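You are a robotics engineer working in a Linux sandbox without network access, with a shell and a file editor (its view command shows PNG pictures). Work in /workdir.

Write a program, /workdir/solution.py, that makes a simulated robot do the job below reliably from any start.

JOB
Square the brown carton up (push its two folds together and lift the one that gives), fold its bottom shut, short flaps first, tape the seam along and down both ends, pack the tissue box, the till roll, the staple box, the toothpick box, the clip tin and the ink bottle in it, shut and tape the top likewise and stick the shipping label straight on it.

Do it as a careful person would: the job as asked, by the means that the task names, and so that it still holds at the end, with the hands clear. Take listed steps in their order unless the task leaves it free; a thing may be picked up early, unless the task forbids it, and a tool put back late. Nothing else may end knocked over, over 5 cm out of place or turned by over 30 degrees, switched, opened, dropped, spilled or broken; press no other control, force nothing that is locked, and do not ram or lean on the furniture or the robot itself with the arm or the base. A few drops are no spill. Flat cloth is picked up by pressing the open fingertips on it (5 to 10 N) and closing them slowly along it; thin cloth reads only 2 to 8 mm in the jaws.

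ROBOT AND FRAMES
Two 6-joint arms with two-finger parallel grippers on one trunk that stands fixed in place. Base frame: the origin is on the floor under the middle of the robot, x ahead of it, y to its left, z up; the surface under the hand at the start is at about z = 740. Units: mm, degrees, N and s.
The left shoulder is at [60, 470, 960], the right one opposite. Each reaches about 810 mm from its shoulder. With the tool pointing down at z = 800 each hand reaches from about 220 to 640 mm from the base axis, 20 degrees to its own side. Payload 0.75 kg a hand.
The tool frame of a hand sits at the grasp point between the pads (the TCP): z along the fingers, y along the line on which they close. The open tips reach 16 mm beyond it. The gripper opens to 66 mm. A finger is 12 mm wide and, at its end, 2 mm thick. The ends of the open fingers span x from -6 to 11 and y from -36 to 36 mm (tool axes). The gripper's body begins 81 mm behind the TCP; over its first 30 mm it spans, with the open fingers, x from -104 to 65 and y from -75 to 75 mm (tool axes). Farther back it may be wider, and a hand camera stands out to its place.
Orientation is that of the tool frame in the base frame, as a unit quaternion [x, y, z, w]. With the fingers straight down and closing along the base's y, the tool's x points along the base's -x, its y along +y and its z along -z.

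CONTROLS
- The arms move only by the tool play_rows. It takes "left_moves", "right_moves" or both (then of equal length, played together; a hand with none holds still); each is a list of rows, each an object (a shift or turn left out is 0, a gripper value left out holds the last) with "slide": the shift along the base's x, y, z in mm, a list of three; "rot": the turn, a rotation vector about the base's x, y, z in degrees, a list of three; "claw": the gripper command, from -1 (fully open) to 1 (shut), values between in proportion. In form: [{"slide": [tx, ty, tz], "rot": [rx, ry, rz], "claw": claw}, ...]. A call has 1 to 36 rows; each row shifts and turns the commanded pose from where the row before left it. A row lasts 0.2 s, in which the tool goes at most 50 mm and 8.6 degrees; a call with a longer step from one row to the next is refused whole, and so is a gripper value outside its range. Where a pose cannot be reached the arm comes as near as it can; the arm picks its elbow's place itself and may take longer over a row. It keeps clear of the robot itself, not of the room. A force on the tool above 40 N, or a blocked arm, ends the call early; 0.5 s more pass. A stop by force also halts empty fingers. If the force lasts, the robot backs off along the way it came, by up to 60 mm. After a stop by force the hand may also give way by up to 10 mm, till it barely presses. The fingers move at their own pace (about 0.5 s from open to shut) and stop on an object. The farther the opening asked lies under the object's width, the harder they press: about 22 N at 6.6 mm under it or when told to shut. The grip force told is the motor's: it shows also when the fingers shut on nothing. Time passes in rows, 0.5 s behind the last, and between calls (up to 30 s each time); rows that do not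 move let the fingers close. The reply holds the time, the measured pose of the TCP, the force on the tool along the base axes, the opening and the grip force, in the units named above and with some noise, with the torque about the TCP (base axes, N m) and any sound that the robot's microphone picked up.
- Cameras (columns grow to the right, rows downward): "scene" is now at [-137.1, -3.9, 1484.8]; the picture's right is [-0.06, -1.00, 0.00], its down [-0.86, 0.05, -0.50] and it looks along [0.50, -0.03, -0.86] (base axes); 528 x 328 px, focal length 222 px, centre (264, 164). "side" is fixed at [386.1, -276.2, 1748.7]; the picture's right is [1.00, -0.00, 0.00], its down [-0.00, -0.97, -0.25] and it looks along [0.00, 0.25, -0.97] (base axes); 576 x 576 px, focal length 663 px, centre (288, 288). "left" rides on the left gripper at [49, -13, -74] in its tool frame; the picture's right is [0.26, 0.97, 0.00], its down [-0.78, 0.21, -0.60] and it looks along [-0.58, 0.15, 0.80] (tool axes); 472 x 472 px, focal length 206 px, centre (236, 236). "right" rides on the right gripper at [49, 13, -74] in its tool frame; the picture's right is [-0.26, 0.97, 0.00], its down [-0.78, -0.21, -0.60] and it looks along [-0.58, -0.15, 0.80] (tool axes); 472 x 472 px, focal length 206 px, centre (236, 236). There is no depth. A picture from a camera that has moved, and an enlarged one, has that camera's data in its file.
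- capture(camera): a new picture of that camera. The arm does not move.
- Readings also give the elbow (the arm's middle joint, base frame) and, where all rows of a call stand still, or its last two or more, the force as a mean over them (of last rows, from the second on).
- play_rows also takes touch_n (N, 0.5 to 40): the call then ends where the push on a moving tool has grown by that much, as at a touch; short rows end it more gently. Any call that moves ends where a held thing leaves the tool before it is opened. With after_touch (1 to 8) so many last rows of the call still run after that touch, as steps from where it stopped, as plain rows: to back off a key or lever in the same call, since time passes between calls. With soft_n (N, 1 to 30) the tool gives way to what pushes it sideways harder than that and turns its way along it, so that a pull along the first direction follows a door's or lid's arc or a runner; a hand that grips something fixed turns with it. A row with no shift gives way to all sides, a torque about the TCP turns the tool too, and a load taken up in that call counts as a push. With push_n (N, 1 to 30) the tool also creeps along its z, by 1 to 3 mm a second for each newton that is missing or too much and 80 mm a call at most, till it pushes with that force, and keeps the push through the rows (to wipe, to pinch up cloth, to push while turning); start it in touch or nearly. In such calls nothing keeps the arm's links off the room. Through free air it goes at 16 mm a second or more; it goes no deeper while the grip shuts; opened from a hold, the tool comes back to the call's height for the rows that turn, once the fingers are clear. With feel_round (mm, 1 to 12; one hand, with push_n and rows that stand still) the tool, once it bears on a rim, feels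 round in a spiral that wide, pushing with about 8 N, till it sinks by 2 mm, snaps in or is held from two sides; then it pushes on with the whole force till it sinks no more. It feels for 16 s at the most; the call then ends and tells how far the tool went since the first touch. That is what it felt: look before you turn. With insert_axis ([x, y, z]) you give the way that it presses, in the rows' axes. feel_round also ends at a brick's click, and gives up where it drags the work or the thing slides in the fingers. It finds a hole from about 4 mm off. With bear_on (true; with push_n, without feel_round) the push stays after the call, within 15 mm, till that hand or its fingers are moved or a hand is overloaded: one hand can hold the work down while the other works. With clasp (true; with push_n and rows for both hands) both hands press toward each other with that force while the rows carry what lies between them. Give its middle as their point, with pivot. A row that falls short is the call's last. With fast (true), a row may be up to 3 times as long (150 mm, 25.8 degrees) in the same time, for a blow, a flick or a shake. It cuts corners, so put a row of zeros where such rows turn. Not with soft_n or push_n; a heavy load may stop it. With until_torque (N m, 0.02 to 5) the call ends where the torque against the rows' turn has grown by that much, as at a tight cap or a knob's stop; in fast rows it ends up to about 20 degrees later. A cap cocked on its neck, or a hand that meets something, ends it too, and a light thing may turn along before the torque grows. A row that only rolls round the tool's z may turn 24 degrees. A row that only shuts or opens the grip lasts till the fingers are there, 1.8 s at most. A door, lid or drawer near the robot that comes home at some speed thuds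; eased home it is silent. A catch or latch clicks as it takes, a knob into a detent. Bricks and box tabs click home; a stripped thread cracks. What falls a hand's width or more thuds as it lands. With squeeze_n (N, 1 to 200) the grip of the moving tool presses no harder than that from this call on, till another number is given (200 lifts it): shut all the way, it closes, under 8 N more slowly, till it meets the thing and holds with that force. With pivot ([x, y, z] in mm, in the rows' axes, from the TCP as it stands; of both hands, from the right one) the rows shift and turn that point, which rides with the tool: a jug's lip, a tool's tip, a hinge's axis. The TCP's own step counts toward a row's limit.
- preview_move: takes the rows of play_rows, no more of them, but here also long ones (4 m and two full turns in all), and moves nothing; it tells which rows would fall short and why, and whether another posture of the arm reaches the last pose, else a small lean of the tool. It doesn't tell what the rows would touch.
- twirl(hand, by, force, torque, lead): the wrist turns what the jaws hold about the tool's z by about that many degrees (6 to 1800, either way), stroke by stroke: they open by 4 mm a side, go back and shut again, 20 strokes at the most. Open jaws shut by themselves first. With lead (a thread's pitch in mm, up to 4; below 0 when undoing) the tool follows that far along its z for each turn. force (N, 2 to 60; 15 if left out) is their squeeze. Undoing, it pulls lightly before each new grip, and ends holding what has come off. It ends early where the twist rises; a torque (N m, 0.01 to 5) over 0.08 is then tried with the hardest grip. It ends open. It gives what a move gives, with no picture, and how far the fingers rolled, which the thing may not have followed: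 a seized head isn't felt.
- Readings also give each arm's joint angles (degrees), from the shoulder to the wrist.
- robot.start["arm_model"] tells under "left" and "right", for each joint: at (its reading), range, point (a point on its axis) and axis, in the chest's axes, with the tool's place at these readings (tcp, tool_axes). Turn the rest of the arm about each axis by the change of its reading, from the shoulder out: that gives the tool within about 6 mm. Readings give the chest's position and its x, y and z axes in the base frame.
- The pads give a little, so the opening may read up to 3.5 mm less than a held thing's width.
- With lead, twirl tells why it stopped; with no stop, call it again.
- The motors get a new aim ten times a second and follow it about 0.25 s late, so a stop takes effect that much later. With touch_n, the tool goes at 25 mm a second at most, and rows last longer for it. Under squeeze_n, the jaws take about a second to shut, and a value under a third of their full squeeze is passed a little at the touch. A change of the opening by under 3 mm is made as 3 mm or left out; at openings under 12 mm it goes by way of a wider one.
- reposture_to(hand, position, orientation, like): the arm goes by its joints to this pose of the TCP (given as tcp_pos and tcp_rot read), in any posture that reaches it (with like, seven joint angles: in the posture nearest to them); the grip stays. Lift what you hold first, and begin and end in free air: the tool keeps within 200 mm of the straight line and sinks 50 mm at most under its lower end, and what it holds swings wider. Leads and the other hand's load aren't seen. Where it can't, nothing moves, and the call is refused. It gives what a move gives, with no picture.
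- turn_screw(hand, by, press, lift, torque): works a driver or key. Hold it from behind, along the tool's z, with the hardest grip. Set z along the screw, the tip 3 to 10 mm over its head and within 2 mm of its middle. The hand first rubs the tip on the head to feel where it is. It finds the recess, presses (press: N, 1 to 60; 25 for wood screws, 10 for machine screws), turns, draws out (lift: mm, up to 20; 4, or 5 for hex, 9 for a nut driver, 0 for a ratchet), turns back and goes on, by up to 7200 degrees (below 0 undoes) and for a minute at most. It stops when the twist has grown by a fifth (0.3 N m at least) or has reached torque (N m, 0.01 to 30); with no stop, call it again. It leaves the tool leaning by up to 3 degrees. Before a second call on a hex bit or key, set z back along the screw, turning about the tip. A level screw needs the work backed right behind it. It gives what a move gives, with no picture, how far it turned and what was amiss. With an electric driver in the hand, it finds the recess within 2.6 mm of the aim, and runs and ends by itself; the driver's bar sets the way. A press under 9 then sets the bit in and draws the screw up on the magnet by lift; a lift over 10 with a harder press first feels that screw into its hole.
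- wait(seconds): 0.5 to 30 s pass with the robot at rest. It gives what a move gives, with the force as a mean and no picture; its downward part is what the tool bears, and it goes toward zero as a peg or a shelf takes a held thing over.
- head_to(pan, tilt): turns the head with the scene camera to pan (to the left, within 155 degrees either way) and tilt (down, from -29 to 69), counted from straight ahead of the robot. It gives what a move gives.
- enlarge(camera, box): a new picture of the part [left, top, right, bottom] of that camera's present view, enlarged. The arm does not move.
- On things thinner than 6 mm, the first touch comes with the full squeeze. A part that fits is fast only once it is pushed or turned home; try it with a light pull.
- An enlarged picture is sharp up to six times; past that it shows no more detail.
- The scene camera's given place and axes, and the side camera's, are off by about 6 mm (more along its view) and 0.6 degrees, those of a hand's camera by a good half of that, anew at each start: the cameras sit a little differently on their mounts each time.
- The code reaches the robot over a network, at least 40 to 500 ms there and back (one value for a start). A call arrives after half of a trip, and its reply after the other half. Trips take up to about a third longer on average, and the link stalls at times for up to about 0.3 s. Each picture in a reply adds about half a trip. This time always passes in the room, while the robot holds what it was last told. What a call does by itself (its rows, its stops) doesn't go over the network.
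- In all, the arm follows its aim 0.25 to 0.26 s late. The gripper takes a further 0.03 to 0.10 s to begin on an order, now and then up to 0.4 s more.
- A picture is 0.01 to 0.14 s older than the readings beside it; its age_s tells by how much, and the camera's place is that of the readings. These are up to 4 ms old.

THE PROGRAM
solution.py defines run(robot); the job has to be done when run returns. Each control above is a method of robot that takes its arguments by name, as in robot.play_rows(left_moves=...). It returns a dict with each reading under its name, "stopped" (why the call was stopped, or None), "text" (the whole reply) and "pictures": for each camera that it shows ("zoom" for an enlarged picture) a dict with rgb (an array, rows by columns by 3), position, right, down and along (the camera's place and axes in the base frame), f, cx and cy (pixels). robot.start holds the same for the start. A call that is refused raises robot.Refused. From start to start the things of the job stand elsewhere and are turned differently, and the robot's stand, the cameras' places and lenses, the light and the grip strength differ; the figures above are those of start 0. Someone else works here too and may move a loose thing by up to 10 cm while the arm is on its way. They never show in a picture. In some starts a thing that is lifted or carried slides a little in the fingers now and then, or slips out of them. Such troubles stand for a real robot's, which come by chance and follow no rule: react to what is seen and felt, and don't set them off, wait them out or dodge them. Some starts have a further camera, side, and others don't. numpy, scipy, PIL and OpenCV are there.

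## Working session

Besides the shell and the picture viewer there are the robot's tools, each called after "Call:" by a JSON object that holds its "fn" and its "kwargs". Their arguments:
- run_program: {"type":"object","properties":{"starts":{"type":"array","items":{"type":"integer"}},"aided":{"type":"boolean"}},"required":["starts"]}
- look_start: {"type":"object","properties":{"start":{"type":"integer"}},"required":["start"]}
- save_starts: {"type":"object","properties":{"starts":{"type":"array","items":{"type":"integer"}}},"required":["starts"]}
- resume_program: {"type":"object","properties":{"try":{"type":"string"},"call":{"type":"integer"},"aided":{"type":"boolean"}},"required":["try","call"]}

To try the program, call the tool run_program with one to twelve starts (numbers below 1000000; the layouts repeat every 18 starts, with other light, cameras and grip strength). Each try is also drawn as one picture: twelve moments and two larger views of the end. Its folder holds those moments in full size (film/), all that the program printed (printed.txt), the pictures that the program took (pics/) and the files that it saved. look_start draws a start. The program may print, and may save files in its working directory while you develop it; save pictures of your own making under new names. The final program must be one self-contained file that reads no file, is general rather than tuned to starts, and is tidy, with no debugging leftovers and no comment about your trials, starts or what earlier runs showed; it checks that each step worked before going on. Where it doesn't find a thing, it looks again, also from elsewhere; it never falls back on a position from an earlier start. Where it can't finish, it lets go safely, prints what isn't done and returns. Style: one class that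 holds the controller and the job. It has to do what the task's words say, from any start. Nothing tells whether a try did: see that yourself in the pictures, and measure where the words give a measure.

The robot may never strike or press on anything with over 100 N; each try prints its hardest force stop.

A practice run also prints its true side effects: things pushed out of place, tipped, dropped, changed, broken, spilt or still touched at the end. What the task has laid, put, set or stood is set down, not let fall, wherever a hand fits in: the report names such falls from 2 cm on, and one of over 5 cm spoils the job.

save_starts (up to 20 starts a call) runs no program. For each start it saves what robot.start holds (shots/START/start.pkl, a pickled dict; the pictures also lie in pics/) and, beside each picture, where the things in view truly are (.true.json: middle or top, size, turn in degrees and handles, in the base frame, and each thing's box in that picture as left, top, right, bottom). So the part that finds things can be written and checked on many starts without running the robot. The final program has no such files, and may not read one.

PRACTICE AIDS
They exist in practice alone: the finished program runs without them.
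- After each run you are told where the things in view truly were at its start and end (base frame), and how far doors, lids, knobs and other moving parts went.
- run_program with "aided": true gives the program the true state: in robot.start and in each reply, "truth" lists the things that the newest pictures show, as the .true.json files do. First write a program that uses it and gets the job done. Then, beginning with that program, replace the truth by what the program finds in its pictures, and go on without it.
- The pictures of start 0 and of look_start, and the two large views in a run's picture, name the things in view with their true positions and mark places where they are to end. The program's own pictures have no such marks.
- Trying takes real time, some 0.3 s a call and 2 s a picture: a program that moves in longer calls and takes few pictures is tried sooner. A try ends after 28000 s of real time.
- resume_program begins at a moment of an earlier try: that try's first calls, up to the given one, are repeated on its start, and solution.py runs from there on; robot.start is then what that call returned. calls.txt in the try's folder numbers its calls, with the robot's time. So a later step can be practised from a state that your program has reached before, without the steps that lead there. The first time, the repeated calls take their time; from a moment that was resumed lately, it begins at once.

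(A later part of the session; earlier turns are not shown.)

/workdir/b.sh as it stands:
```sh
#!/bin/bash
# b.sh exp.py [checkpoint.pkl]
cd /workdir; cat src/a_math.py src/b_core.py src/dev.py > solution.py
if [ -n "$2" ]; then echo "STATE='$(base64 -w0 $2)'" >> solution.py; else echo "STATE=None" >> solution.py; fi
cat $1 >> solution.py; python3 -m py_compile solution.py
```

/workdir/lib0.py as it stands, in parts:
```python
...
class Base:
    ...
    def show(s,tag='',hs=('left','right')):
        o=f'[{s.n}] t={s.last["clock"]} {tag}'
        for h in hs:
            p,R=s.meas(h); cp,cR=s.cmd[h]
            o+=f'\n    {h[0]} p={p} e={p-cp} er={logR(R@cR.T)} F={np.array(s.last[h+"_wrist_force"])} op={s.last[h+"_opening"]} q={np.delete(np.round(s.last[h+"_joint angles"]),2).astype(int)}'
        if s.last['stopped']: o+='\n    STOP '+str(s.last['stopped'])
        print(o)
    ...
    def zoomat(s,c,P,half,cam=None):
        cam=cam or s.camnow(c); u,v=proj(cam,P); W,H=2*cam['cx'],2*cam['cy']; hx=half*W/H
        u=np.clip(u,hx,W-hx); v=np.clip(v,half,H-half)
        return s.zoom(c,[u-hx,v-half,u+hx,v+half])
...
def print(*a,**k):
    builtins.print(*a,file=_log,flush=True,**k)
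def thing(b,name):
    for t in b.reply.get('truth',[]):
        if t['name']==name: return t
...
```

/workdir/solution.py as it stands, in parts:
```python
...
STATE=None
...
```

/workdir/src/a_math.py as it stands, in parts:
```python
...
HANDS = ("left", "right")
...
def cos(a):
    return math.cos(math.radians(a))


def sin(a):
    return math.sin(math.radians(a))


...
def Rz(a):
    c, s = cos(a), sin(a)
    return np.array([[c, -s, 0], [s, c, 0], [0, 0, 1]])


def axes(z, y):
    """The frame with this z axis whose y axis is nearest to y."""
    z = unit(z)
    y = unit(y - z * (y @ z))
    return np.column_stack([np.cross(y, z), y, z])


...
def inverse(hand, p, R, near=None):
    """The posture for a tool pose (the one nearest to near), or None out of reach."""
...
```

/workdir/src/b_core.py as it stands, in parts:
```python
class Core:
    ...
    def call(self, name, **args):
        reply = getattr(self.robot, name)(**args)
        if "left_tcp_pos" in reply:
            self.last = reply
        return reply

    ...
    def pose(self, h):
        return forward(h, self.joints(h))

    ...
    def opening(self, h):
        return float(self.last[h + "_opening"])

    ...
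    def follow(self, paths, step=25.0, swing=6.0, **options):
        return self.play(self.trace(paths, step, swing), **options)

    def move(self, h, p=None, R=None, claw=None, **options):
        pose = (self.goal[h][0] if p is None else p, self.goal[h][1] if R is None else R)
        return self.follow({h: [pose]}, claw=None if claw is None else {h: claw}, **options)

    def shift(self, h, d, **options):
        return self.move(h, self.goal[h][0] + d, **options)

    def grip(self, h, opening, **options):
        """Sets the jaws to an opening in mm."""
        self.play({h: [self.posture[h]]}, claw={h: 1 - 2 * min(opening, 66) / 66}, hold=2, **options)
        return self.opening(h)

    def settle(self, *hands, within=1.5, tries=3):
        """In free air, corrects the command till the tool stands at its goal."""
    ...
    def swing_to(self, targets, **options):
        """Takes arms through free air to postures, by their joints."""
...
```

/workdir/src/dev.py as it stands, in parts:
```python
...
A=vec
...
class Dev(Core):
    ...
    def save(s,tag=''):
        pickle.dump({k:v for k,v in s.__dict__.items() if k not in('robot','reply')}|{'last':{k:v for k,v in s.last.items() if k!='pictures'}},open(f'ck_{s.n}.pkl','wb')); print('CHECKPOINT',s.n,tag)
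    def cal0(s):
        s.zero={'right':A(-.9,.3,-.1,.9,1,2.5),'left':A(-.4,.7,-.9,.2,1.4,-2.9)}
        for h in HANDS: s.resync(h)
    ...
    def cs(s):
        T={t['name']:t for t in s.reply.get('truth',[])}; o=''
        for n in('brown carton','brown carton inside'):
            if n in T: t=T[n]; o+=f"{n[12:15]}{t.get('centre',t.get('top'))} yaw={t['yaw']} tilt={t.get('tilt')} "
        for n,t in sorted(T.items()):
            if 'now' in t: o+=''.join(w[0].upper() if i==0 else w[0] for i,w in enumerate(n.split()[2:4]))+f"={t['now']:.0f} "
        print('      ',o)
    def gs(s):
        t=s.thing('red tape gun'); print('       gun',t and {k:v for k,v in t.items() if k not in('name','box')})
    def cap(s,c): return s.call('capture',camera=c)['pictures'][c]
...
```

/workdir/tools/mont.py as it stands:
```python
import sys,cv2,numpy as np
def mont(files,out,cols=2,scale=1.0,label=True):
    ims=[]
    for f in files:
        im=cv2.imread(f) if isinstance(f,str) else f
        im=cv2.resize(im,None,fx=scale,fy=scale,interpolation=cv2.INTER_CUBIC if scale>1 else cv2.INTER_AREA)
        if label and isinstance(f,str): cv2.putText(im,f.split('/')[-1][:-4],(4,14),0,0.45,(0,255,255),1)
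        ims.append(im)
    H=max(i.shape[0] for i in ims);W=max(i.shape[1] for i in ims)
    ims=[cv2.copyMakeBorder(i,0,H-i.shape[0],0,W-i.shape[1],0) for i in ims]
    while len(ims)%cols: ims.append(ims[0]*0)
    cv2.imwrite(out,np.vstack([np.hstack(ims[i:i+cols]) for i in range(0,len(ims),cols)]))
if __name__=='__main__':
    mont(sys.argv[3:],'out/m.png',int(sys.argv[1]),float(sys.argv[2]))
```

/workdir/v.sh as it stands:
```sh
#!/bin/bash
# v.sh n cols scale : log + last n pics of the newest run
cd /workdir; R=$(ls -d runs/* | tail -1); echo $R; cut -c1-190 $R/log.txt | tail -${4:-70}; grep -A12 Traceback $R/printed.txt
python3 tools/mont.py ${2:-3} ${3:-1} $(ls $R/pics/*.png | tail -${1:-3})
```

View /workdir/out/m.png

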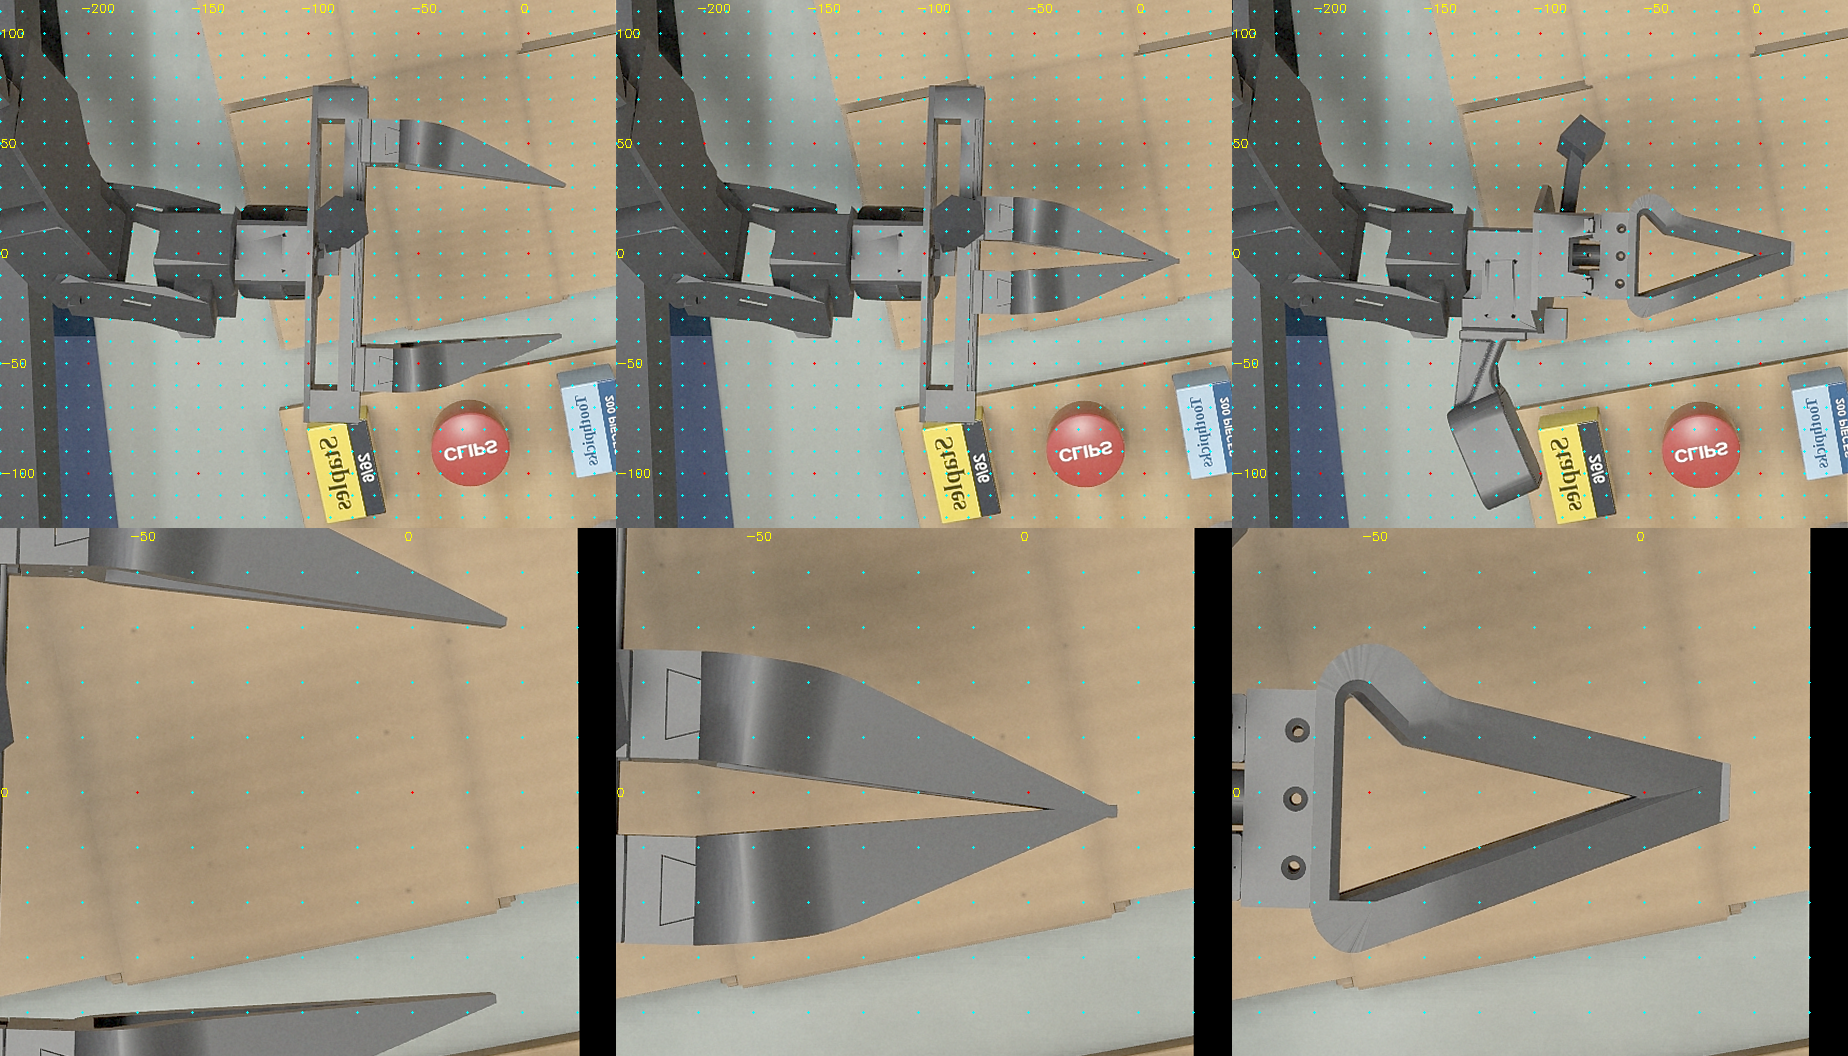

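```bash
cd /workdir
cat > e.py <<'EOF'
def run(robot):
    b=Dev(robot); b.cal0(); h='right'
    b.call('head_to',pan=-25,tilt=50); b.cap('scene'); b.gs()
    G=A(381,-464,777); C=Rz(5)
    R=axes(-Z,-C[:,1]); P=G+C@A(-42,-17,-2)
    b.move('left',A(330,330,1050))
    q=inverse(h,P+Z*130,R,b.posture[h]); print(q); b.swing_to({h:q}); b.grip(h,50); b.settle(h); b.cap(h)
    b.move(h,P); b.settle(h); b.show(); print(b.call('wait',seconds=.5)['right_wrist_force'],b.last['right_ft_torque']); b.grip(h,0); b.show(); print(b.last['right_gripper_force'],b.opening(h)); b.gs(); b.save()
    b.shift(h,Z*100,step=10); b.show(); b.gs(); print(b.call('wait',seconds=5)['right_wrist_force'],b.last['right_ft_torque']); b.gs()
    b.zoomat('scene',G+Z*100,150); b.cap(h); b.save()
EOF
./b.sh e.py
```

```text
(no output)
```

Call:
{"fn": "run_program", "kwargs": {"starts": [0], "aided": true}}

```text
start 0: the program ran to its end; ended at 28 s after 15 calls; force stops 0; side effects: tc gun is still touched; picture: runs/018_start0/film.png
truly, at the start (base frame, mm): brown carton middle [420.0, -77.0, 742.0], turned -102.0 degrees; tissue box middle [375.0, 215.0, 768.0], turned 78.0 degrees; brown carton inside top [376.0, -68.0, 823.0], turned -102.0 degrees; till roll middle [528.0, 184.0, 776.0], turned -12.0 degrees; staple box middle [355.0, 120.0, 761.0], turned 78.0 degrees; toothpick box middle [508.0, 88.0, 763.0], turned 78.0 degrees; clip tin middle [432.0, 104.0, 762.0], turned -12.0 degrees; ink bottle middle [451.0, 199.0, 779.0], turned -12.0 degrees; shipping label middle [474.0, 312.0, 823.0], turned -12.0 degrees; goods board middle [458.0, 233.0, 744.0], turned -12.0 degrees; label feeder middle [479.0, 337.0, 785.0], turned -12.0 degrees; brown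 carton left bottom flap middle [340.0, -34.0, 748.0], turned to 0.0 degrees (shut 90.0, open 0.0); brown carton front bottom flap middle [331.0, -58.0, 742.0], turned to 0.0 degrees (shut 90.0, open 0.0); brown carton back bottom flap middle [297.0, -214.0, 751.0], turned to 0.0 degrees (shut 90.0, open 0.0); brown carton left wall middle [425.0, -52.0, 748.0], turned to 2.0 degrees (shut 90.0, open 0.0); brown carton back wall middle [386.0, -233.0, 751.0], turned to 178.0 degrees (shut 90.0, open 0.0)
truly, at the end (base frame, mm): brown carton middle [420.0, -77.0, 742.0], turned -102.0 degrees; tissue box middle [375.0, 215.0, 768.0], turned 78.0 degrees; brown carton inside top [376.0, -68.0, 823.0], turned -102.0 degrees; till roll middle [528.0, 184.0, 776.0], turned -12.0 degrees; staple box middle [355.0, 120.0, 761.0], turned 78.0 degrees; toothpick box middle [508.0, 88.0, 763.0], turned 78.0 degrees; clip tin middle [432.0, 104.0, 762.0], turned -12.0 degrees; ink bottle middle [451.0, 199.0, 779.0], turned -12.0 degrees; shipping label middle [474.0, 312.0, 823.0], turned -12.0 degrees; red tape gun middle [380.0, -463.0, 853.0], turned 5.0 degrees; tape gun board middle [383.0, -467.0, 744.0], turned -85.0 degrees; brown carton right wall middle [381.0, -258.0, 745.0], turned to 2.0 degrees (shut 90.0, open 0.0); brown carton right bottom flap middle [296.0, -239.0, 745.0], turned to -0.0 degrees (shut 90.0, open 0.0); brown carton back wall middle [386.0, -233.0, 751.0], turned to 178.0 degrees (shut 90.0, open 0.0); brown carton back top flap middle [476.0, -252.0, 751.0], turned to 0.0 degrees (shut 90.0, open 0.0); brown carton back bottom flap middle [297.0, -214.0, 751.0], turned to 0.0 degrees (shut 90.0, open 0.0)
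truly, parts that move: brown carton left bottom flap turns from 90 (shut) to 0 (open) degrees: 0 at the start, 0 to 0 on the way, 0 at the end; brown carton front bottom flap turns from 90 (shut) to 0 (open) degrees: 0 at the start, 0 to 0 on the way, 0 at the end; brown carton back bottom flap turns from 90 (shut) to 0 (open) degrees: 0 at the start, 0 to 0 on the way, 0 at the end; brown carton left wall turns from 90 (shut) to 0 (open) degrees: 2 at the start, 2 to 2 on the way, 2 at the end; brown carton back wall turns from 90 (shut) to 0 (open) degrees: 178 at the start, 178 to 178 on the way, 178 at the end; brown carton back top flap turns from 90 (shut) to 0 (open) degrees: 0 at the start, 0 to 0 on the way, 0 at the end; brown carton right wall turns from 90 (shut) to 0 (open) degrees: 2 at the start, 2 to 2 on the way, 2 at the end; brown carton right top flap turns from 90 (shut) to 0 (open) degrees: -0 at the start, -0 to -0 on the way, -0 at the end
```

```bash
cd /workdir && ./v.sh 3 3 1.2
```

```text
runs/018_start0
       gun None
[ -3.   -6.2 128.4   0.   57.8 172. ]
[8]  | l e=[-0.3  0.6 -2.7] r=0.4 F=[ 6 -4  1] op=66 | r e=[-0.9 -0.9  0.1] r=0.4 F=[1 2 3] op=50
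[0.9, 1.4, 3.4] [-0.03, 0.08, -0.08]
[10]  | l e=[-0.3  0.6 -2.7] r=0.4 F=[ 6 -5  2] op=66 | r e=[-1.6 -1.3 -1.1] r=0.5 F=[-2  0  2] op=22
21.6 21.8
       gun {'centre': [381.0, -463.0, 777.0], 'size': [307.0, 125.0, 58.0], 'yaw': 4.0, 'tilt': 0, 'foot_top_z': [748.0, 806.0], 'handles': [[290.0, -487.0, 777.0]]}
CHECKPOINT 10 
[11]  | l e=[-0.3  0.6 -2.7] r=0.4 F=[ 6 -4  2] op=66 | r e=[-4.6 -1.8 -1.8] r=0.5 F=[ 0  1 -9] op=22
       gun {'centre': [379.0, -463.0, 853.0], 'size': [307.0, 125.0, 58.0], 'yaw': 5.0, 'tilt': 33, 'foot_top_z': [744.0, 961.0], 'handles': [[303.0, -487.0, 904.0]]}
[-0.5, 0.9, -8.5] [-0.07, 0.07, -0.02]
       gun {'centre': [380.0, -463.0, 853.0], 'size': [307.0, 125.0, 58.0], 'yaw': 5.0, 'tilt': 34, 'foot_top_z': [744.0, 962.0], 'handles': [[304.0, -487.0, 905.0]]}
CHECKPOINT 15 
```

View /workdir/out/m.png

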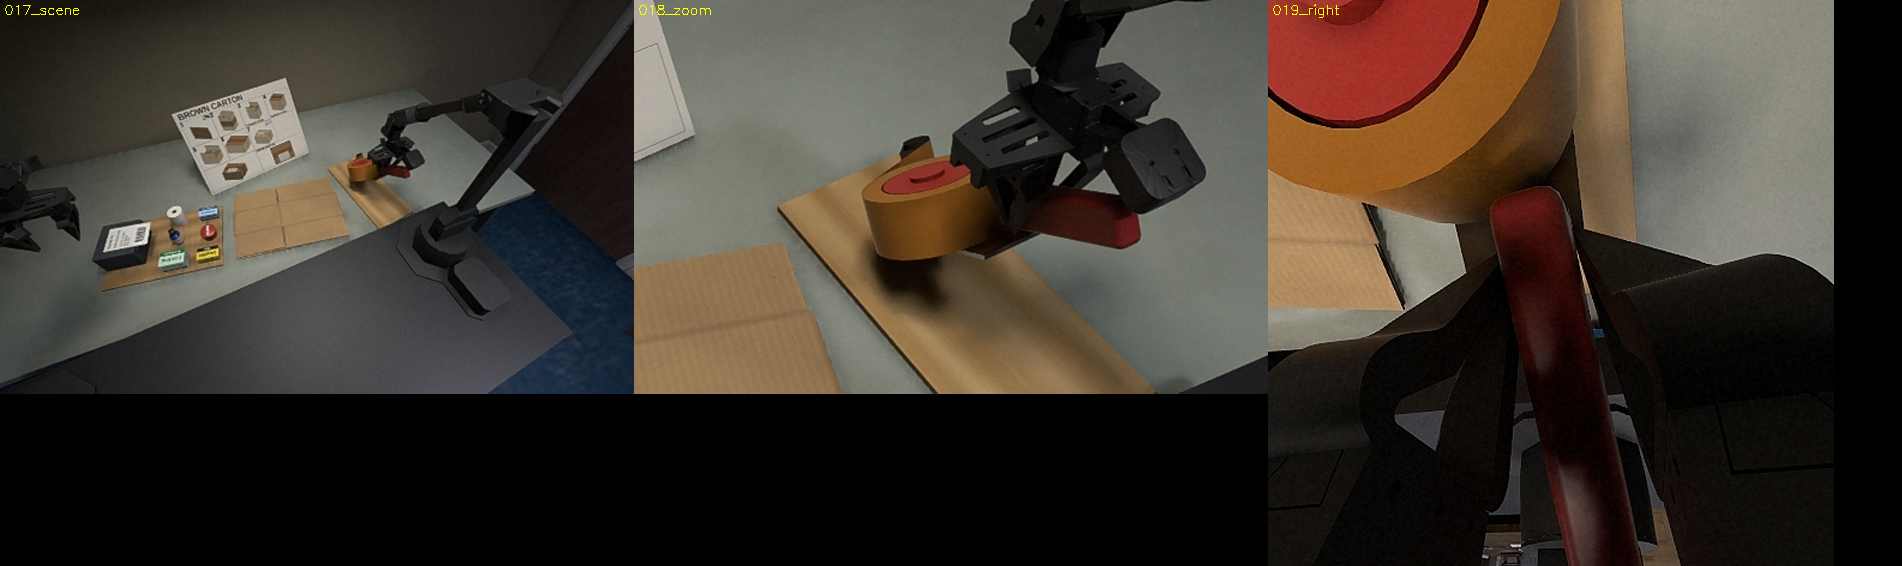

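```bash
cd /workdir
cat > e.py <<'EOF'
def run(robot):
    b=Dev(robot); b.cal0()
    t=b.thing('brown carton'); O=A(*t['centre'][:2],740); C=Rz(t['yaw']); u,v=C[:,0],C[:,1]
    W=lambda a,c,z: O+C@A(a,c,z)
    RL=axes(-Z+.3*u,-v); RR=axes(-Z-.45*u,v)
    pt=A(5.5,0,16); b.point={h:pt for h in HANDS}
    tip=lambda R,p:(p-R@pt,R)
    at=lambda h:C.T@(b.pose(h)[0]+b.pose(h)[1]@pt-O)
    b.call('head_to',pan=-5,tilt=50)
    b.follow({'left':[tip(RL,W(-109,0,160)),tip(RL,W(-109,0,14))],'right':[tip(RR,W(274,0,160)),tip(RR,W(274,0,14))]},step=40,swing=7.5,claw={'left':1,'right':1}); b.settle(*HANDS); b.show()
    b.follow({'left':[tip(RL,W(-109,0,-1))],'right':[tip(RR,W(274,0,1))]},step=5); b.show(); print(at('left'),at('right'))
    z0=at('right')[2]-11*.41
    for z in (10.5,11.5,9.5):
        b.move('right',*tip(RR,W(270,0,z0+z))); b.settle('right',within=.7)
        b.move('right',*tip(RR,W(260,0,z0+z)),step=5); b.show(f'z={z}'); print(at('left'),at('right')-Z*z0)
        for F in (7,14):
            b.push={'left':u*F-Z*3,'right':-u*F}
            b.follow({h:[b.goal[h]] for h in HANDS},hold=1)
        b.show(f'F={F}'); b.cs(); print(at('left'),at('right')-Z*z0)
        b.shift('right',Z*20-u*3,step=4); b.show(); b.cs(); print(at('left'),at('right')-Z*z0)
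        if b.thing('brown carton left wall')['now']>3: break
        b.shift('right',-Z*20+u*3,step=7)
        b.push={'left':-Z*3,'right':-u*0}
        b.follow({h:[b.goal[h]] for h in HANDS})
    else: return
    t=b.thing('brown carton'); O=A(*t['centre'][:2],740)
    for a,F in ((16,9),(24,7),(35,5),(45,4),(55,3),(65,3),(75,2),(85,2),(95,2),(105,2),(115,2)):
        b.push={'left':u*F-Z*3,'right':-u*F}
        b.follow({'left':[b.goal['left']],'right':[tip(RR,W(105+160*cos(a),0,3+160*sin(a)))]},step=8)
        b.show(f'a={a}'); b.cs(); print(at('left'),at('right'))
        if a==65: b.save()
    b.zoomat('scene',O+u*50+Z*50,170); b.cs(); b.save()
    for k in range(4):
        b.shift('right',u*22+Z*(12 if k<1 else 0),step=8); b.cs()
    b.zoomat('scene',O+u*50+Z*50,170); b.cs(); b.save()
EOF
./b.sh e.py
```

```text
(no output)
```

Call:
{"fn": "run_program", "kwargs": {"starts": [0], "aided": true}}

```text
start 0: the program ran to its end; ended at 45 s after 33 calls; force stops 0; side effects: tc carton left is still touched; picture: runs/019_start0/film.png
truly, at the start (base frame, mm): brown carton middle [420.0, -77.0, 742.0], turned -102.0 degrees; tissue box middle [375.0, 215.0, 768.0], turned 78.0 degrees; brown carton inside top [376.0, -68.0, 823.0], turned -102.0 degrees; till roll middle [528.0, 184.0, 776.0], turned -12.0 degrees; staple box middle [355.0, 120.0, 761.0], turned 78.0 degrees; toothpick box middle [508.0, 88.0, 763.0], turned 78.0 degrees; clip tin middle [432.0, 104.0, 762.0], turned -12.0 degrees; ink bottle middle [451.0, 199.0, 779.0], turned -12.0 degrees; shipping label middle [474.0, 312.0, 823.0], turned -12.0 degrees; goods board middle [458.0, 233.0, 744.0], turned -12.0 degrees; label feeder middle [479.0, 337.0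, 785.0], turned -12.0 degrees; brown carton left bottom flap middle [340.0, -34.0, 748.0], turned to 0.0 degrees (shut 90.0, open 0.0); brown carton front bottom flap middle [331.0, -58.0, 742.0], turned to 0.0 degrees (shut 90.0, open 0.0); brown carton back bottom flap middle [297.0, -214.0, 751.0], turned to 0.0 degrees (shut 90.0, open 0.0); brown carton left wall middle [425.0, -52.0, 748.0], turned to 2.0 degrees (shut 90.0, open 0.0); brown carton back wall middle [386.0, -233.0, 751.0], turned to 178.0 degrees (shut 90.0, open 0.0)
truly, at the end (base frame, mm): brown carton middle [428.0, -41.0, 742.0], turned -101.0 degrees; tissue box middle [375.0, 215.0, 768.0], turned 79.0 degrees; brown carton inside top [384.0, -32.0, 823.0], turned -101.0 degrees; till roll middle [528.0, 184.0, 776.0], turned -11.0 degrees; staple box middle [356.0, 120.0, 761.0], turned 79.0 degrees; toothpick box middle [509.0, 89.0, 763.0], turned 79.0 degrees; clip tin middle [432.0, 104.0, 762.0], turned -11.0 degrees; ink bottle middle [451.0, 199.0, 779.0], turned -11.0 degrees; shipping label middle [474.0, 312.0, 823.0], turned -11.0 degrees; brown carton left wall middle [433.0, -16.0, 748.0], turned to 2.0 degrees (shut 90.0, open 0.0); brown carton left bottom flap middle [347.0, 1.0, 748.0], turned to 0.1 degrees (shut 90.0, open 0.0); brown carton front bottom flap middle [338.0, -23.0, 742.0], turned to 0.0 degrees (shut 90.0, open 0.0); brown carton left top flap middle [518.0, -33.0, 748.0], turned to 0.0 degrees (shut 90.0, open 0.0); brown carton right wall middle [392.0, -223.0, 745.0], turned to 2.0 degrees (shut 90.0, open 0.0); red tape gun middle [381.0, -464.0, 777.0], turned 5.0 degrees; brown carton front top flap middle [517.0, -59.0, 742.0], turned to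 0.1 degrees (shut 90.0, open 0.0)
truly, parts that move: brown carton left bottom flap turns from 90 (shut) to 0 (open) degrees: 0 at the start, 0 to 0.1 on the way, 0.1 at the end; brown carton front bottom flap turns from 90 (shut) to 0 (open) degrees: 0 at the start, 0 to 0.1 on the way, 0 at the end; brown carton back bottom flap turns from 90 (shut) to 0 (open) degrees: 0 at the start, 0 to 0.1 on the way, 0.1 at the end; brown carton left wall turns from 90 (shut) to 0 (open) degrees: 2 at the start, 2 to 2.1 on the way, 2 at the end; brown carton back wall turns from 90 (shut) to 0 (open) degrees: 178 at the start, 178 to 178 on the way, 178 at the end; brown carton left top flap turns from 90 (shut) to 0 (open) degrees: 0 at the start, 0 to 0 on the way, 0 at the end; brown carton front top flap turns from 90 (shut) to 0 (open) degrees: 0 at the start, 0 to 0.1 on the way, 0.1 at the end; brown carton right wall turns from 90 (shut) to 0 (open) degrees: 2 at the start, 2 to 2 on the way, 2 at the end
```

```bash
cd /workdir && ./v.sh 2 2 1.2
```

```text
runs/019_start0
[5]  | l e=[-0.7 -0.6 -1.4] r=0.3 F=[ 6 -5 -5] op=0 | r e=[-0.7  1.  -0. ] r=0.6 F=[ 1 -1 -4] op=0
[6]  | l e=[ 0.9 -3.3  6.4] r=1.1 F=[-2  3  4] op=0 | r e=[0.9 2.  1.1] r=0.5 F=[-5 -2  8] op=0
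[-105.8    1.8    5.6] [271.8   0.3   2.2]
[11] z=10.5 | l e=[ 4.  -0.6  6.4] r=1.2 F=[-2  4  6] op=0 | r e=[ 4.6 -8.   2.2] r=1.5 F=[-6 -9  4] op=0
[-109.     4.3    5.6] [266.8   6.6  12.8]
[13] F=14 | l e=[-26.1 -33.7  12. ] r=4.2 F=[0 6 3] op=0 | r e=[ 1.1 13.4  4.6] r=1.7 F=[-3 -5 -2] op=0
       [422.0, -53.0, 744.0] yaw=-101.0 tilt=1  in[379.0, -43.0, 825.0] yaw=-101.0 tilt=None Bw=178 Fb=0 Ft=0 Lb=0 Lt=-0 Lw=2 
[-69.7 -18.7  11.7] [246.3  -1.5  15.5]
[14]  | l e=[-30.7 -38.4  14.9] r=4.7 F=[ 0  8 10] op=0 | r e=[-0.9 15.2  2.4] r=1.9 F=[-2 -8 -9] op=0
       [423.0, -49.0, 749.0] yaw=-100.0 tilt=4  in[380.0, -36.0, 830.0] yaw=-100.0 tilt=None Bw=178 Fb=0 Ft=0 Lb=0 Lt=-0 Lw=2 
[-64.1 -22.3  14.7] [241.9  -4.2  33.2]
[21] z=11.5 | l e=[-36.6 -40.1  11.1] r=4.8 F=[-1 -8  7] op=0 | r e=[ 0.7 -0.4 -0.5] r=0.3 F=[-4 -3  3] op=0
[-61.5 -28.   10.7] [260.3   0.8  11. ]
[23] F=14 | l e=[-43.6 -48.3  12.1] r=5.5 F=[-4  6  4] op=0 | r e=[-2.  22.4  3.6] r=1.9 F=[-1  0  1] op=0
       [423.0, -45.0, 742.0] yaw=-100.0 tilt=0  in[379.0, -38.0, 823.0] yaw=-100.0 tilt=None Bb=0 Bw=178 Fb=0 Ft=0 Lb=0 Lt=0 Lw=2 
[-51.6 -33.2  11.9] [238.2  -7.   15.4]
[24]  | l e=[-43.6 -48.3  12.1] r=5.5 F=[-3  6  3] op=0 | r e=[-0.3 22.4  6.2] r=2.4 F=[-1 -1 -6] op=0
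       [423.0, -45.0, 742.0] yaw=-100.0 tilt=0  in[379.0, -38.0, 823.0] yaw=-100.0 tilt=None Bb=0 Bw=178 Fb=0 Ft=0 Lb=0 Lt=0 Lw=2 
[-51.6 -33.2  11.9] [234.7  -5.4  38.1]
[28] z=9.5 | l e=[-34.7 -38.7  11.8] r=4.6 F=[-4 -5  8] op=0 | r e=[ 1.3 -1.5  1.4] r=0.4 F=[-6 -2  4] op=0
[-63.3 -26.4  11.4] [261.2   1.6  10.9]
[30] F=14 | l e=[-43.9 -49.6  13.1] r=5.7 F=[-1  1  2] op=0 | r e=[-1.  20.8  4.8] r=2.0 F=[-3 -1  0] op=0
       [427.0, -42.0, 742.0] yaw=-101.0 tilt=0  in[383.0, -33.0, 823.0] yaw=-101.0 tilt=None Bw=178 Fb=0 Ft=0 Lb=0 Lt=0 Lw=2 
[-50.3 -33.2  12.9] [239.5  -5.6  14.7]
[31]  | l e=[-44.2 -49.4  13. ] r=5.7 F=[-3  4  2] op=0 | r e=[-1.1 20.9  6.2] r=2.5 F=[-2 -1 -6] op=0
       [427.0, -42.0, 742.0] yaw=-101.0 tilt=0  in[383.0, -33.0, 823.0] yaw=-101.0 tilt=None Bw=178 Fb=0 Ft=0 Lb=0 Lt=0 Lw=2 
[-50.4 -33.5  12.9] [236.4  -5.8  36.1]
```

View /workdir/out/m.png

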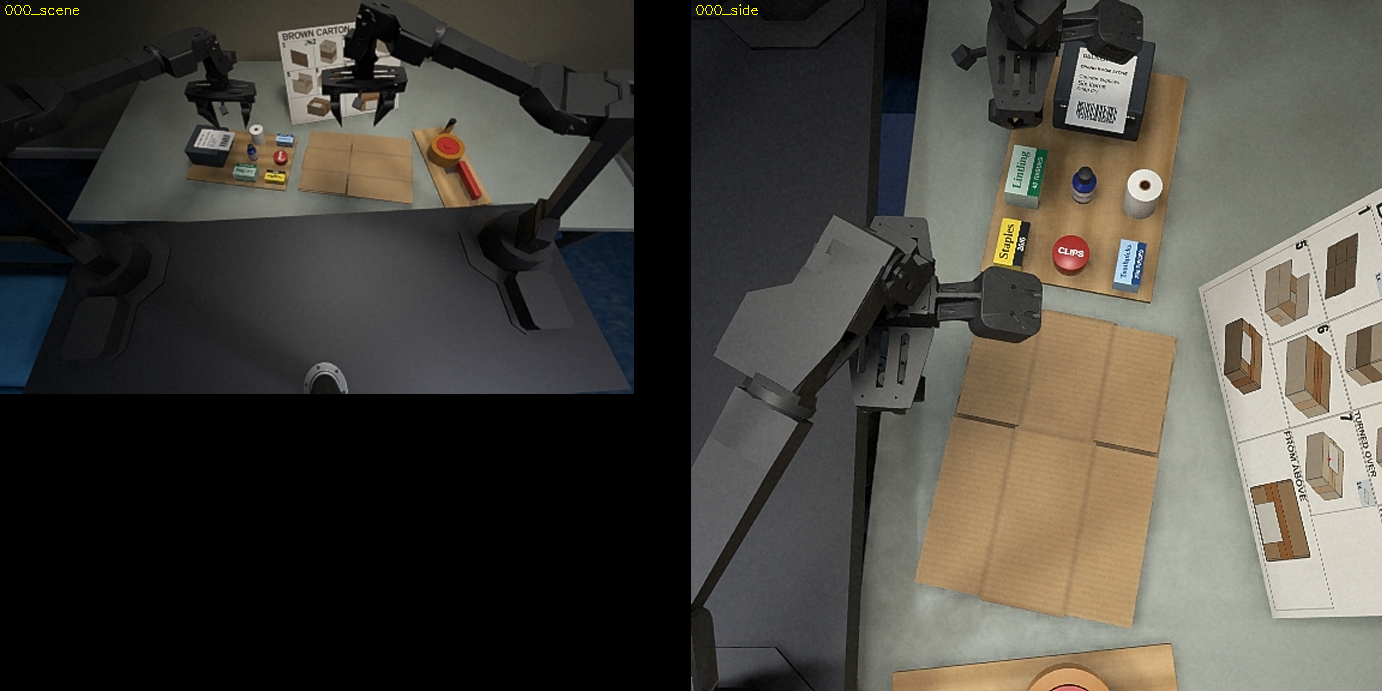

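```bash
cd /workdir && cat > e.py <<'EOF'
def run(robot):
    b=Dev(robot,STATE)
    t=b.thing('brown carton'); O=A(*t['centre'][:2],740); C=Rz(t['yaw']); u,v=C[:,0],C[:,1]
    W=lambda a,c,z: O+C@A(a,c,z)
    RR=axes(-Z-.35*u,-v)
    pt=A(-6,0,16); b.point={h:pt for h in HANDS}
    tip=lambda R,p:(p-R@pt,R)
    at=lambda h:C.T@(b.pose(h)[0]+b.pose(h)[1]@pt-O)
    for th,al,tl,sh in ((60,5,18,0),(70,12,26,5),(80,20,34,15),(90,26,42,25),(100,30,48,30),(110,32,52,30)):
        b.push={'left':u*1.5,'right':-u*1.5}; a=th-al
        b.follow({'left':[tip(axes(-Z*cos(tl)+u*sin(tl),v),W(sh+105-210*cos(al),0,210*sin(al)))],'right':[tip(RR,W(sh+105+160*cos(a),4,3+160*sin(a)))]},step=6)
        b.show(f'th={th}'); b.cs(); print(at('left'),at('right'))
        if th==90: b.zoomat('scene',O+u*50+Z*100,190); b.cs(); b.save()
    b.zoomat('scene',O+u*50+Z*100,190); b.cs(); b.save()
    for th,al,tl,sh in ((100,30,48,30),(90,26,42,25),(80,20,34,15),(70,12,26,5),(60,5,18,0)):
        b.push={'left':u*0,'right':-u*0}; a=th-al
        b.follow({'left':[tip(axes(-Z*cos(tl)+u*sin(tl),v),W(sh+105-210*cos(al),0,210*sin(al)))],'right':[tip(RR,W(sh+105+160*cos(a),4,3+160*sin(a)))]},step=6)
        b.show(f'th={th}'); b.cs(); print(at('left'),at('right'))
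    b.zoomat('scene',O+u*50+Z*100,190); b.cs(); b.save()
EOF
./b.sh e.py runs/016_start0/ck_44.pkl; tail -22 runs/016_start0/calls.txt | cut -c1-80
```

```text
34 44.3 s play_rows
35 44.6 s capture
36 45.1 s enlarge
37 45.5 s capture
38 46.0 s capture
39 47.6 s play_rows
40 49.0 s play_rows
41 50.6 s play_rows
42 52.5 s play_rows
43 54.1 s play_rows
44 54.4 s enlarge
45 57.1 s play_rows
46 58.7 s play_rows
47 60.3 s play_rows
48 61.9 s play_rows
49 63.1 s play_rows
50 63.4 s enlarge
51 65.0 s play_rows
52 66.4 s play_rows
53 67.8 s play_rows
54 69.2 s play_rows
55 69.5 s enlarge
```

Call:
{"fn": "resume_program", "kwargs": {"try": "runs/016_start0", "call": 44, "aided": true}}

```text
start 0: the program ran to its end; ended at 75 s after 14 calls; force stops 0; side effects: tc carton right is still touched; tc carton back is still touched; picture: runs/020_start0/film.png
truly, at the start (base frame, mm): brown carton middle [420.0, -77.0, 742.0], turned -102.0 degrees; tissue box middle [375.0, 215.0, 768.0], turned 78.0 degrees; brown carton inside top [376.0, -68.0, 823.0], turned -102.0 degrees; till roll middle [528.0, 184.0, 776.0], turned -12.0 degrees; staple box middle [355.0, 120.0, 761.0], turned 78.0 degrees; toothpick box middle [508.0, 88.0, 763.0], turned 78.0 degrees; clip tin middle [432.0, 104.0, 762.0], turned -12.0 degrees; ink bottle middle [451.0, 199.0, 779.0], turned -12.0 degrees; shipping label middle [474.0, 312.0, 823.0], turned -12.0 degrees; goods board middle [458.0, 233.0, 744.0], turned -12.0 degrees; label feeder middle [479.0, 337.0, 785.0], turned -12.0 degrees; brown carton left bottom flap middle [340.0, -34.0, 748.0], turned to 0.0 degrees (shut 90.0, open 0.0); brown carton front bottom flap middle [331.0, -58.0, 742.0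], turned to 0.0 degrees (shut 90.0, open 0.0); brown carton back bottom flap middle [297.0, -214.0, 751.0], turned to 0.0 degrees (shut 90.0, open 0.0); brown carton left wall middle [425.0, -52.0, 748.0], turned to 2.0 degrees (shut 90.0, open 0.0); brown carton back wall middle [386.0, -233.0, 751.0], turned to 178.0 degrees (shut 90.0, open 0.0)
truly, at the end (base frame, mm): brown carton middle [421.0, -73.0, 742.0], turned -103.0 degrees; tissue box middle [375.0, 215.0, 768.0], turned 78.0 degrees; brown carton inside top [377.0, -63.0, 823.0], turned -103.0 degrees; till roll middle [528.0, 184.0, 776.0], turned -12.0 degrees; staple box middle [355.0, 120.0, 761.0], turned 78.0 degrees; toothpick box middle [508.0, 88.0, 763.0], turned 78.0 degrees; clip tin middle [432.0, 104.0, 762.0], turned -12.0 degrees; ink bottle middle [451.0, 199.0, 779.0], turned -12.0 degrees; shipping label middle [474.0, 312.0, 823.0], turned -12.0 degrees; brown carton left wall middle [434.0, -13.0, 811.0], turned to 55.2 degrees (shut 90.0, open 0.0); brown carton right wall middle [386.0, -221.0, 808.0], turned to 55.2 degrees (shut 90.0, open 0.0); brown carton left bottom flap middle [349.0, 6.0, 811.0], turned to 0.0 degrees (shut 90.0, open 0.0); brown carton left top flap middle [519.0, -33.0, 811.0], turned to 0.0 degrees (shut 90.0, open 0.0); brown carton back wall middle [400.0, -162.0, 877.0], turned to 124.8 degrees (shut 90.0, open 0.0); brown carton right top flap middle [471.0, -241.0, 808.0], turned to -0.0 degrees (shut 90.0, open 0.0); brown carton right bottom flap middle [301.0, -201.0, 808.0], turned to -0.0 degrees (shut 90.0, open 0.0)
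truly, parts that move: brown carton left bottom flap turns from 90 (shut) to 0 (open) degrees: 0 at the start, 0 to 0 on the way, 0 at the end; brown carton front bottom flap turns from 90 (shut) to 0 (open) degrees: 0 at the start, 0 to 0 on the way, 0 at the end; brown carton back bottom flap turns from 90 (shut) to 0 (open) degrees: 0 at the start, 0 to 0 on the way, 0 at the end; brown carton left wall turns from 90 (shut) to 0 (open) degrees: 2 at the start, 2 to 109.1 on the way, 55.2 at the end; brown carton back wall turns from 90 (shut) to 0 (open) degrees: 178 at the start, 71 to 178 on the way, 124.8 at the end; brown carton right wall turns from 90 (shut) to 0 (open) degrees: 10.2 at the start, 10.2 to 109 on the way, 55.2 at the end; brown carton right top flap turns from 90 (shut) to 0 (open) degrees: -0 at the start, -0 to -0 on the way, -0 at the end; brown carton left top flap turns from 90 (shut) to 0 (open) degrees: 0 at the start, 0 to 0 on the way, 0 at the end
```

```bash
cd /workdir && ./v.sh 3 3 1
```

```text
runs/020_start0
[45] th=60 | l e=[-1.1  2.6 -5.4] r=0.5 F=[ 12 -10  -8] op=23 | r e=[ 3.9 -1.7  1.7] r=0.8 F=[ 7 -1 -2] op=23
       [419.0, -69.0, 749.0] yaw=-103.0 tilt=2  in[374.0, -61.0, 830.0] yaw=-103.0 tilt=None Bt=0 Bw=125 Lb=0 Lt=0 Lw=55 Rt=-0 Rw=55 
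[-106.5   -1.6   12.9] [197.6   8.5 135.7]
[46] th=70 | l e=[-1.9  1.4 -4.3] r=0.4 F=[12 -8 -6] op=23 | r e=[ 3.1 -1.5  2.2] r=0.4 F=[-1 -3 -4] op=23
       [417.0, -77.0, 761.0] yaw=-103.0 tilt=9  in[369.0, -79.0, 841.0] yaw=-103.0 tilt=None Bt=0 Bw=114 Lb=0 Lt=0 Lw=66 Rt=-0 Rw=66 
[-96.4  -2.2  39.3] [195.6   7.5 140.8]
[47] th=80 | l e=[-2.3  1.7 -3.8] r=0.6 F=[11 -8 -5] op=23 | r e=[ 3.6 -1.4  2.3] r=0.8 F=[ 7  2 -2] op=23
       [413.0, -91.0, 775.0] yaw=-103.0 tilt=17  in[363.0, -104.0, 852.0] yaw=-103.0 tilt=None Bt=0 Bw=103 Lb=0 Lt=0 Lw=77 Rt=-0 Rw=77 
[-78.6  -2.7  67.9] [200.5   8.  143.9]
[48] th=90 | l e=[-2.7  1.4 -4.6] r=0.6 F=[ 9 -6 -5] op=23 | r e=[ 2.4 -1.9  1.2] r=0.7 F=[ 1 -2 -5] op=23
       [408.0, -106.0, 783.0] yaw=-103.0 tilt=23  in[357.0, -126.0, 858.0] yaw=-103.0 tilt=None Bt=0 Bw=92 Lb=0 Lt=0 Lw=88 Rt=-0 Rw=88 
[-59.5  -3.   87.3] [201.5   7.  148. ]
       [408.0, -106.0, 783.0] yaw=-103.0 tilt=23  in[357.0, -126.0, 858.0] yaw=-103.0 tilt=None Bt=0 Bw=92 Lb=0 Lt=0 Lw=88 Rt=-0 Rw=88 
CHECKPOINT 49 
[50] th=100 | l e=[-4.4  0.8 -4.9] r=0.5 F=[11 -9 -6] op=23 | r e=[ 2.3 -1.3  3.6] r=0.8 F=[-5 -5 -3] op=23
       [406.0, -115.0, 790.0] yaw=-103.0 tilt=27  in[353.0, -141.0, 863.0] yaw=-103.0 tilt=None Bt=0 Bw=82 Lb=0 Lt=0 Lw=98 Rt=-0 Rw=98 
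[-46.7  -4.5 100. ] [190.5   6.7 156.9]
[51] th=110 | l e=[-4.4  0.9 -2.5] r=0.5 F=[10 -7 -3] op=23 | r e=[ 2.8 -1.   2.2] r=0.6 F=[-6 -5 -1] op=23
       [405.0, -117.0, 794.0] yaw=-103.0 tilt=30  in[351.0, -146.0, 865.0] yaw=-103.0 tilt=None Bt=0 Bw=71 Lb=0 Lt=0 Lw=109 Rt=-0 Rw=109 
[-43.   -4.6 108.7] [168.7   7.2 161.7]
       [405.0, -117.0, 794.0] yaw=-103.0 tilt=30  in[351.0, -146.0, 864.0] yaw=-103.0 tilt=None Bt=0 Bw=71 Lb=0 Lt=0 Lw=109 Rt=-0 Rw=109 
CHECKPOINT 52 
[53] th=100 | l e=[ 1.7  4.5 -2.3] r=0.9 F=[ 1  0 -5] op=23 | r e=[ 3.3 -1.6  1.1] r=0.6 F=[ 8  3 -1] op=23
       [410.0, -111.0, 791.0] yaw=-103.0 tilt=27  in[357.0, -136.0, 863.0] yaw=-103.0 tilt=None Bt=0 Bw=83 Lb=0 Lt=0 Lw=97 Rt=-0 Rw=97 
[-51.8   0.7 102.5] [190.5   7.8 154.5]
[54] th=90 | l e=[ 1.4  4.3 -1.9] r=0.6 F=[ 0  2 -5] op=23 | r e=[ 3.  -1.   0.7] r=0.6 F=[ 7  3 -2] op=23
       [413.0, -102.0, 785.0] yaw=-104.0 tilt=24  in[360.0, -122.0, 859.0] yaw=-104.0 tilt=None Bt=0 Bw=93 Lb=0 Lt=0 Lw=87 Rt=-0 Rw=87 
[-63.4   0.5  90. ] [200.4   7.3 147.6]
[55] th=80 | l e=[2.1 2.9 4.8] r=0.7 F=[-9 10  1] op=23 | r e=[ 2.2 -1.8  1.6] r=0.7 F=[1 0 4] op=23
       [417.0, -88.0, 780.0] yaw=-103.0 tilt=19  in[365.0, -103.0, 855.0] yaw=-103.0 tilt=None Bt=0 Bw=103 Lb=0 Lt=0 Lw=77 Rt=-0 Rw=77 
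[-80.7   1.5  76.5] [201.2   6.8 143.2]
[56] th=70 | l e=[0.2 2.3 3.5] r=0.5 F=[-9 10  2] op=23 | r e=[ 1.7 -0.1  0.9] r=0.4 F=[-5 -3  0] op=23
       [420.0, -74.0, 742.0] yaw=-103.0 tilt=0  in[377.0, -64.0, 824.0] yaw=-103.0 tilt=None Bw=124 Lb=0 Lt=0 Lw=56 Rb=-0 Rt=-0 Rw=56 
[-97.7  -0.2  47.1] [194.6   5.7 139.6]
[57] th=60 | l e=[0.2 0.7 4.7] r=0.7 F=[-9  9  2] op=23 | r e=[1.4 1.  1.6] r=0.5 F=[0 1 4] op=23
       [421.0, -73.0, 742.0] yaw=-103.0 tilt=0  in[377.0, -63.0, 823.0] yaw=-103.0 tilt=None Bw=125 Lb=0 Lt=0 Lw=55 Rb=-0 Rt=-0 Rw=55 
[-104.9    0.2   23. ] [195.5   5.2 135.7]
       [421.0, -73.0, 742.0] yaw=-103.0 tilt=0  in[377.0, -63.0, 823.0] yaw=-103.0 tilt=None Bw=125 Lb=0 Lt=0 Lw=55 Rb=-0 Rt=-0 Rw=55 
CHECKPOINT 58 
```

View /workdir/out/m.png

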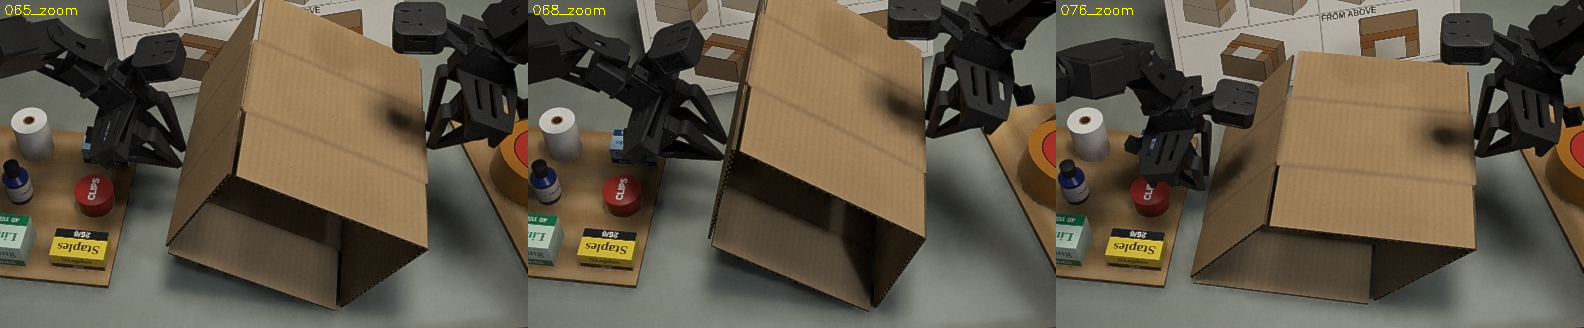

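```bash
cd /workdir && cat > e.py <<'EOF'
def run(robot):
    b=Dev(robot,STATE)
    t=b.thing('brown carton'); O=A(*t['centre'][:2],740); C=Rz(t['yaw']); u,v=C[:,0],C[:,1]
    W=lambda a,c,z: O+C@A(a,c,z)
    RR=axes(-Z-.35*u,-v)
    pt=A(-6,0,16); b.point={h:pt for h in HANDS}
    tip=lambda R,p:(p-R@pt,R)
    b.follow({'left':[tip(b.goal['left'][1],W(-190,0,150))]}); b.cs()
    for a in (65,75,85,90,85,75,65,55,45,35,25):
        b.follow({'right':[tip(RR,W(105+160*cos(a),4,3+160*sin(a)))]},step=7)
        print(a); b.cs()
    b.zoomat('scene',O+u*50+Z*100,190); b.cs(); b.save()
EOF
./b.sh e.py runs/020_start0/ck_58.pkl
```

```text
(no output)
```

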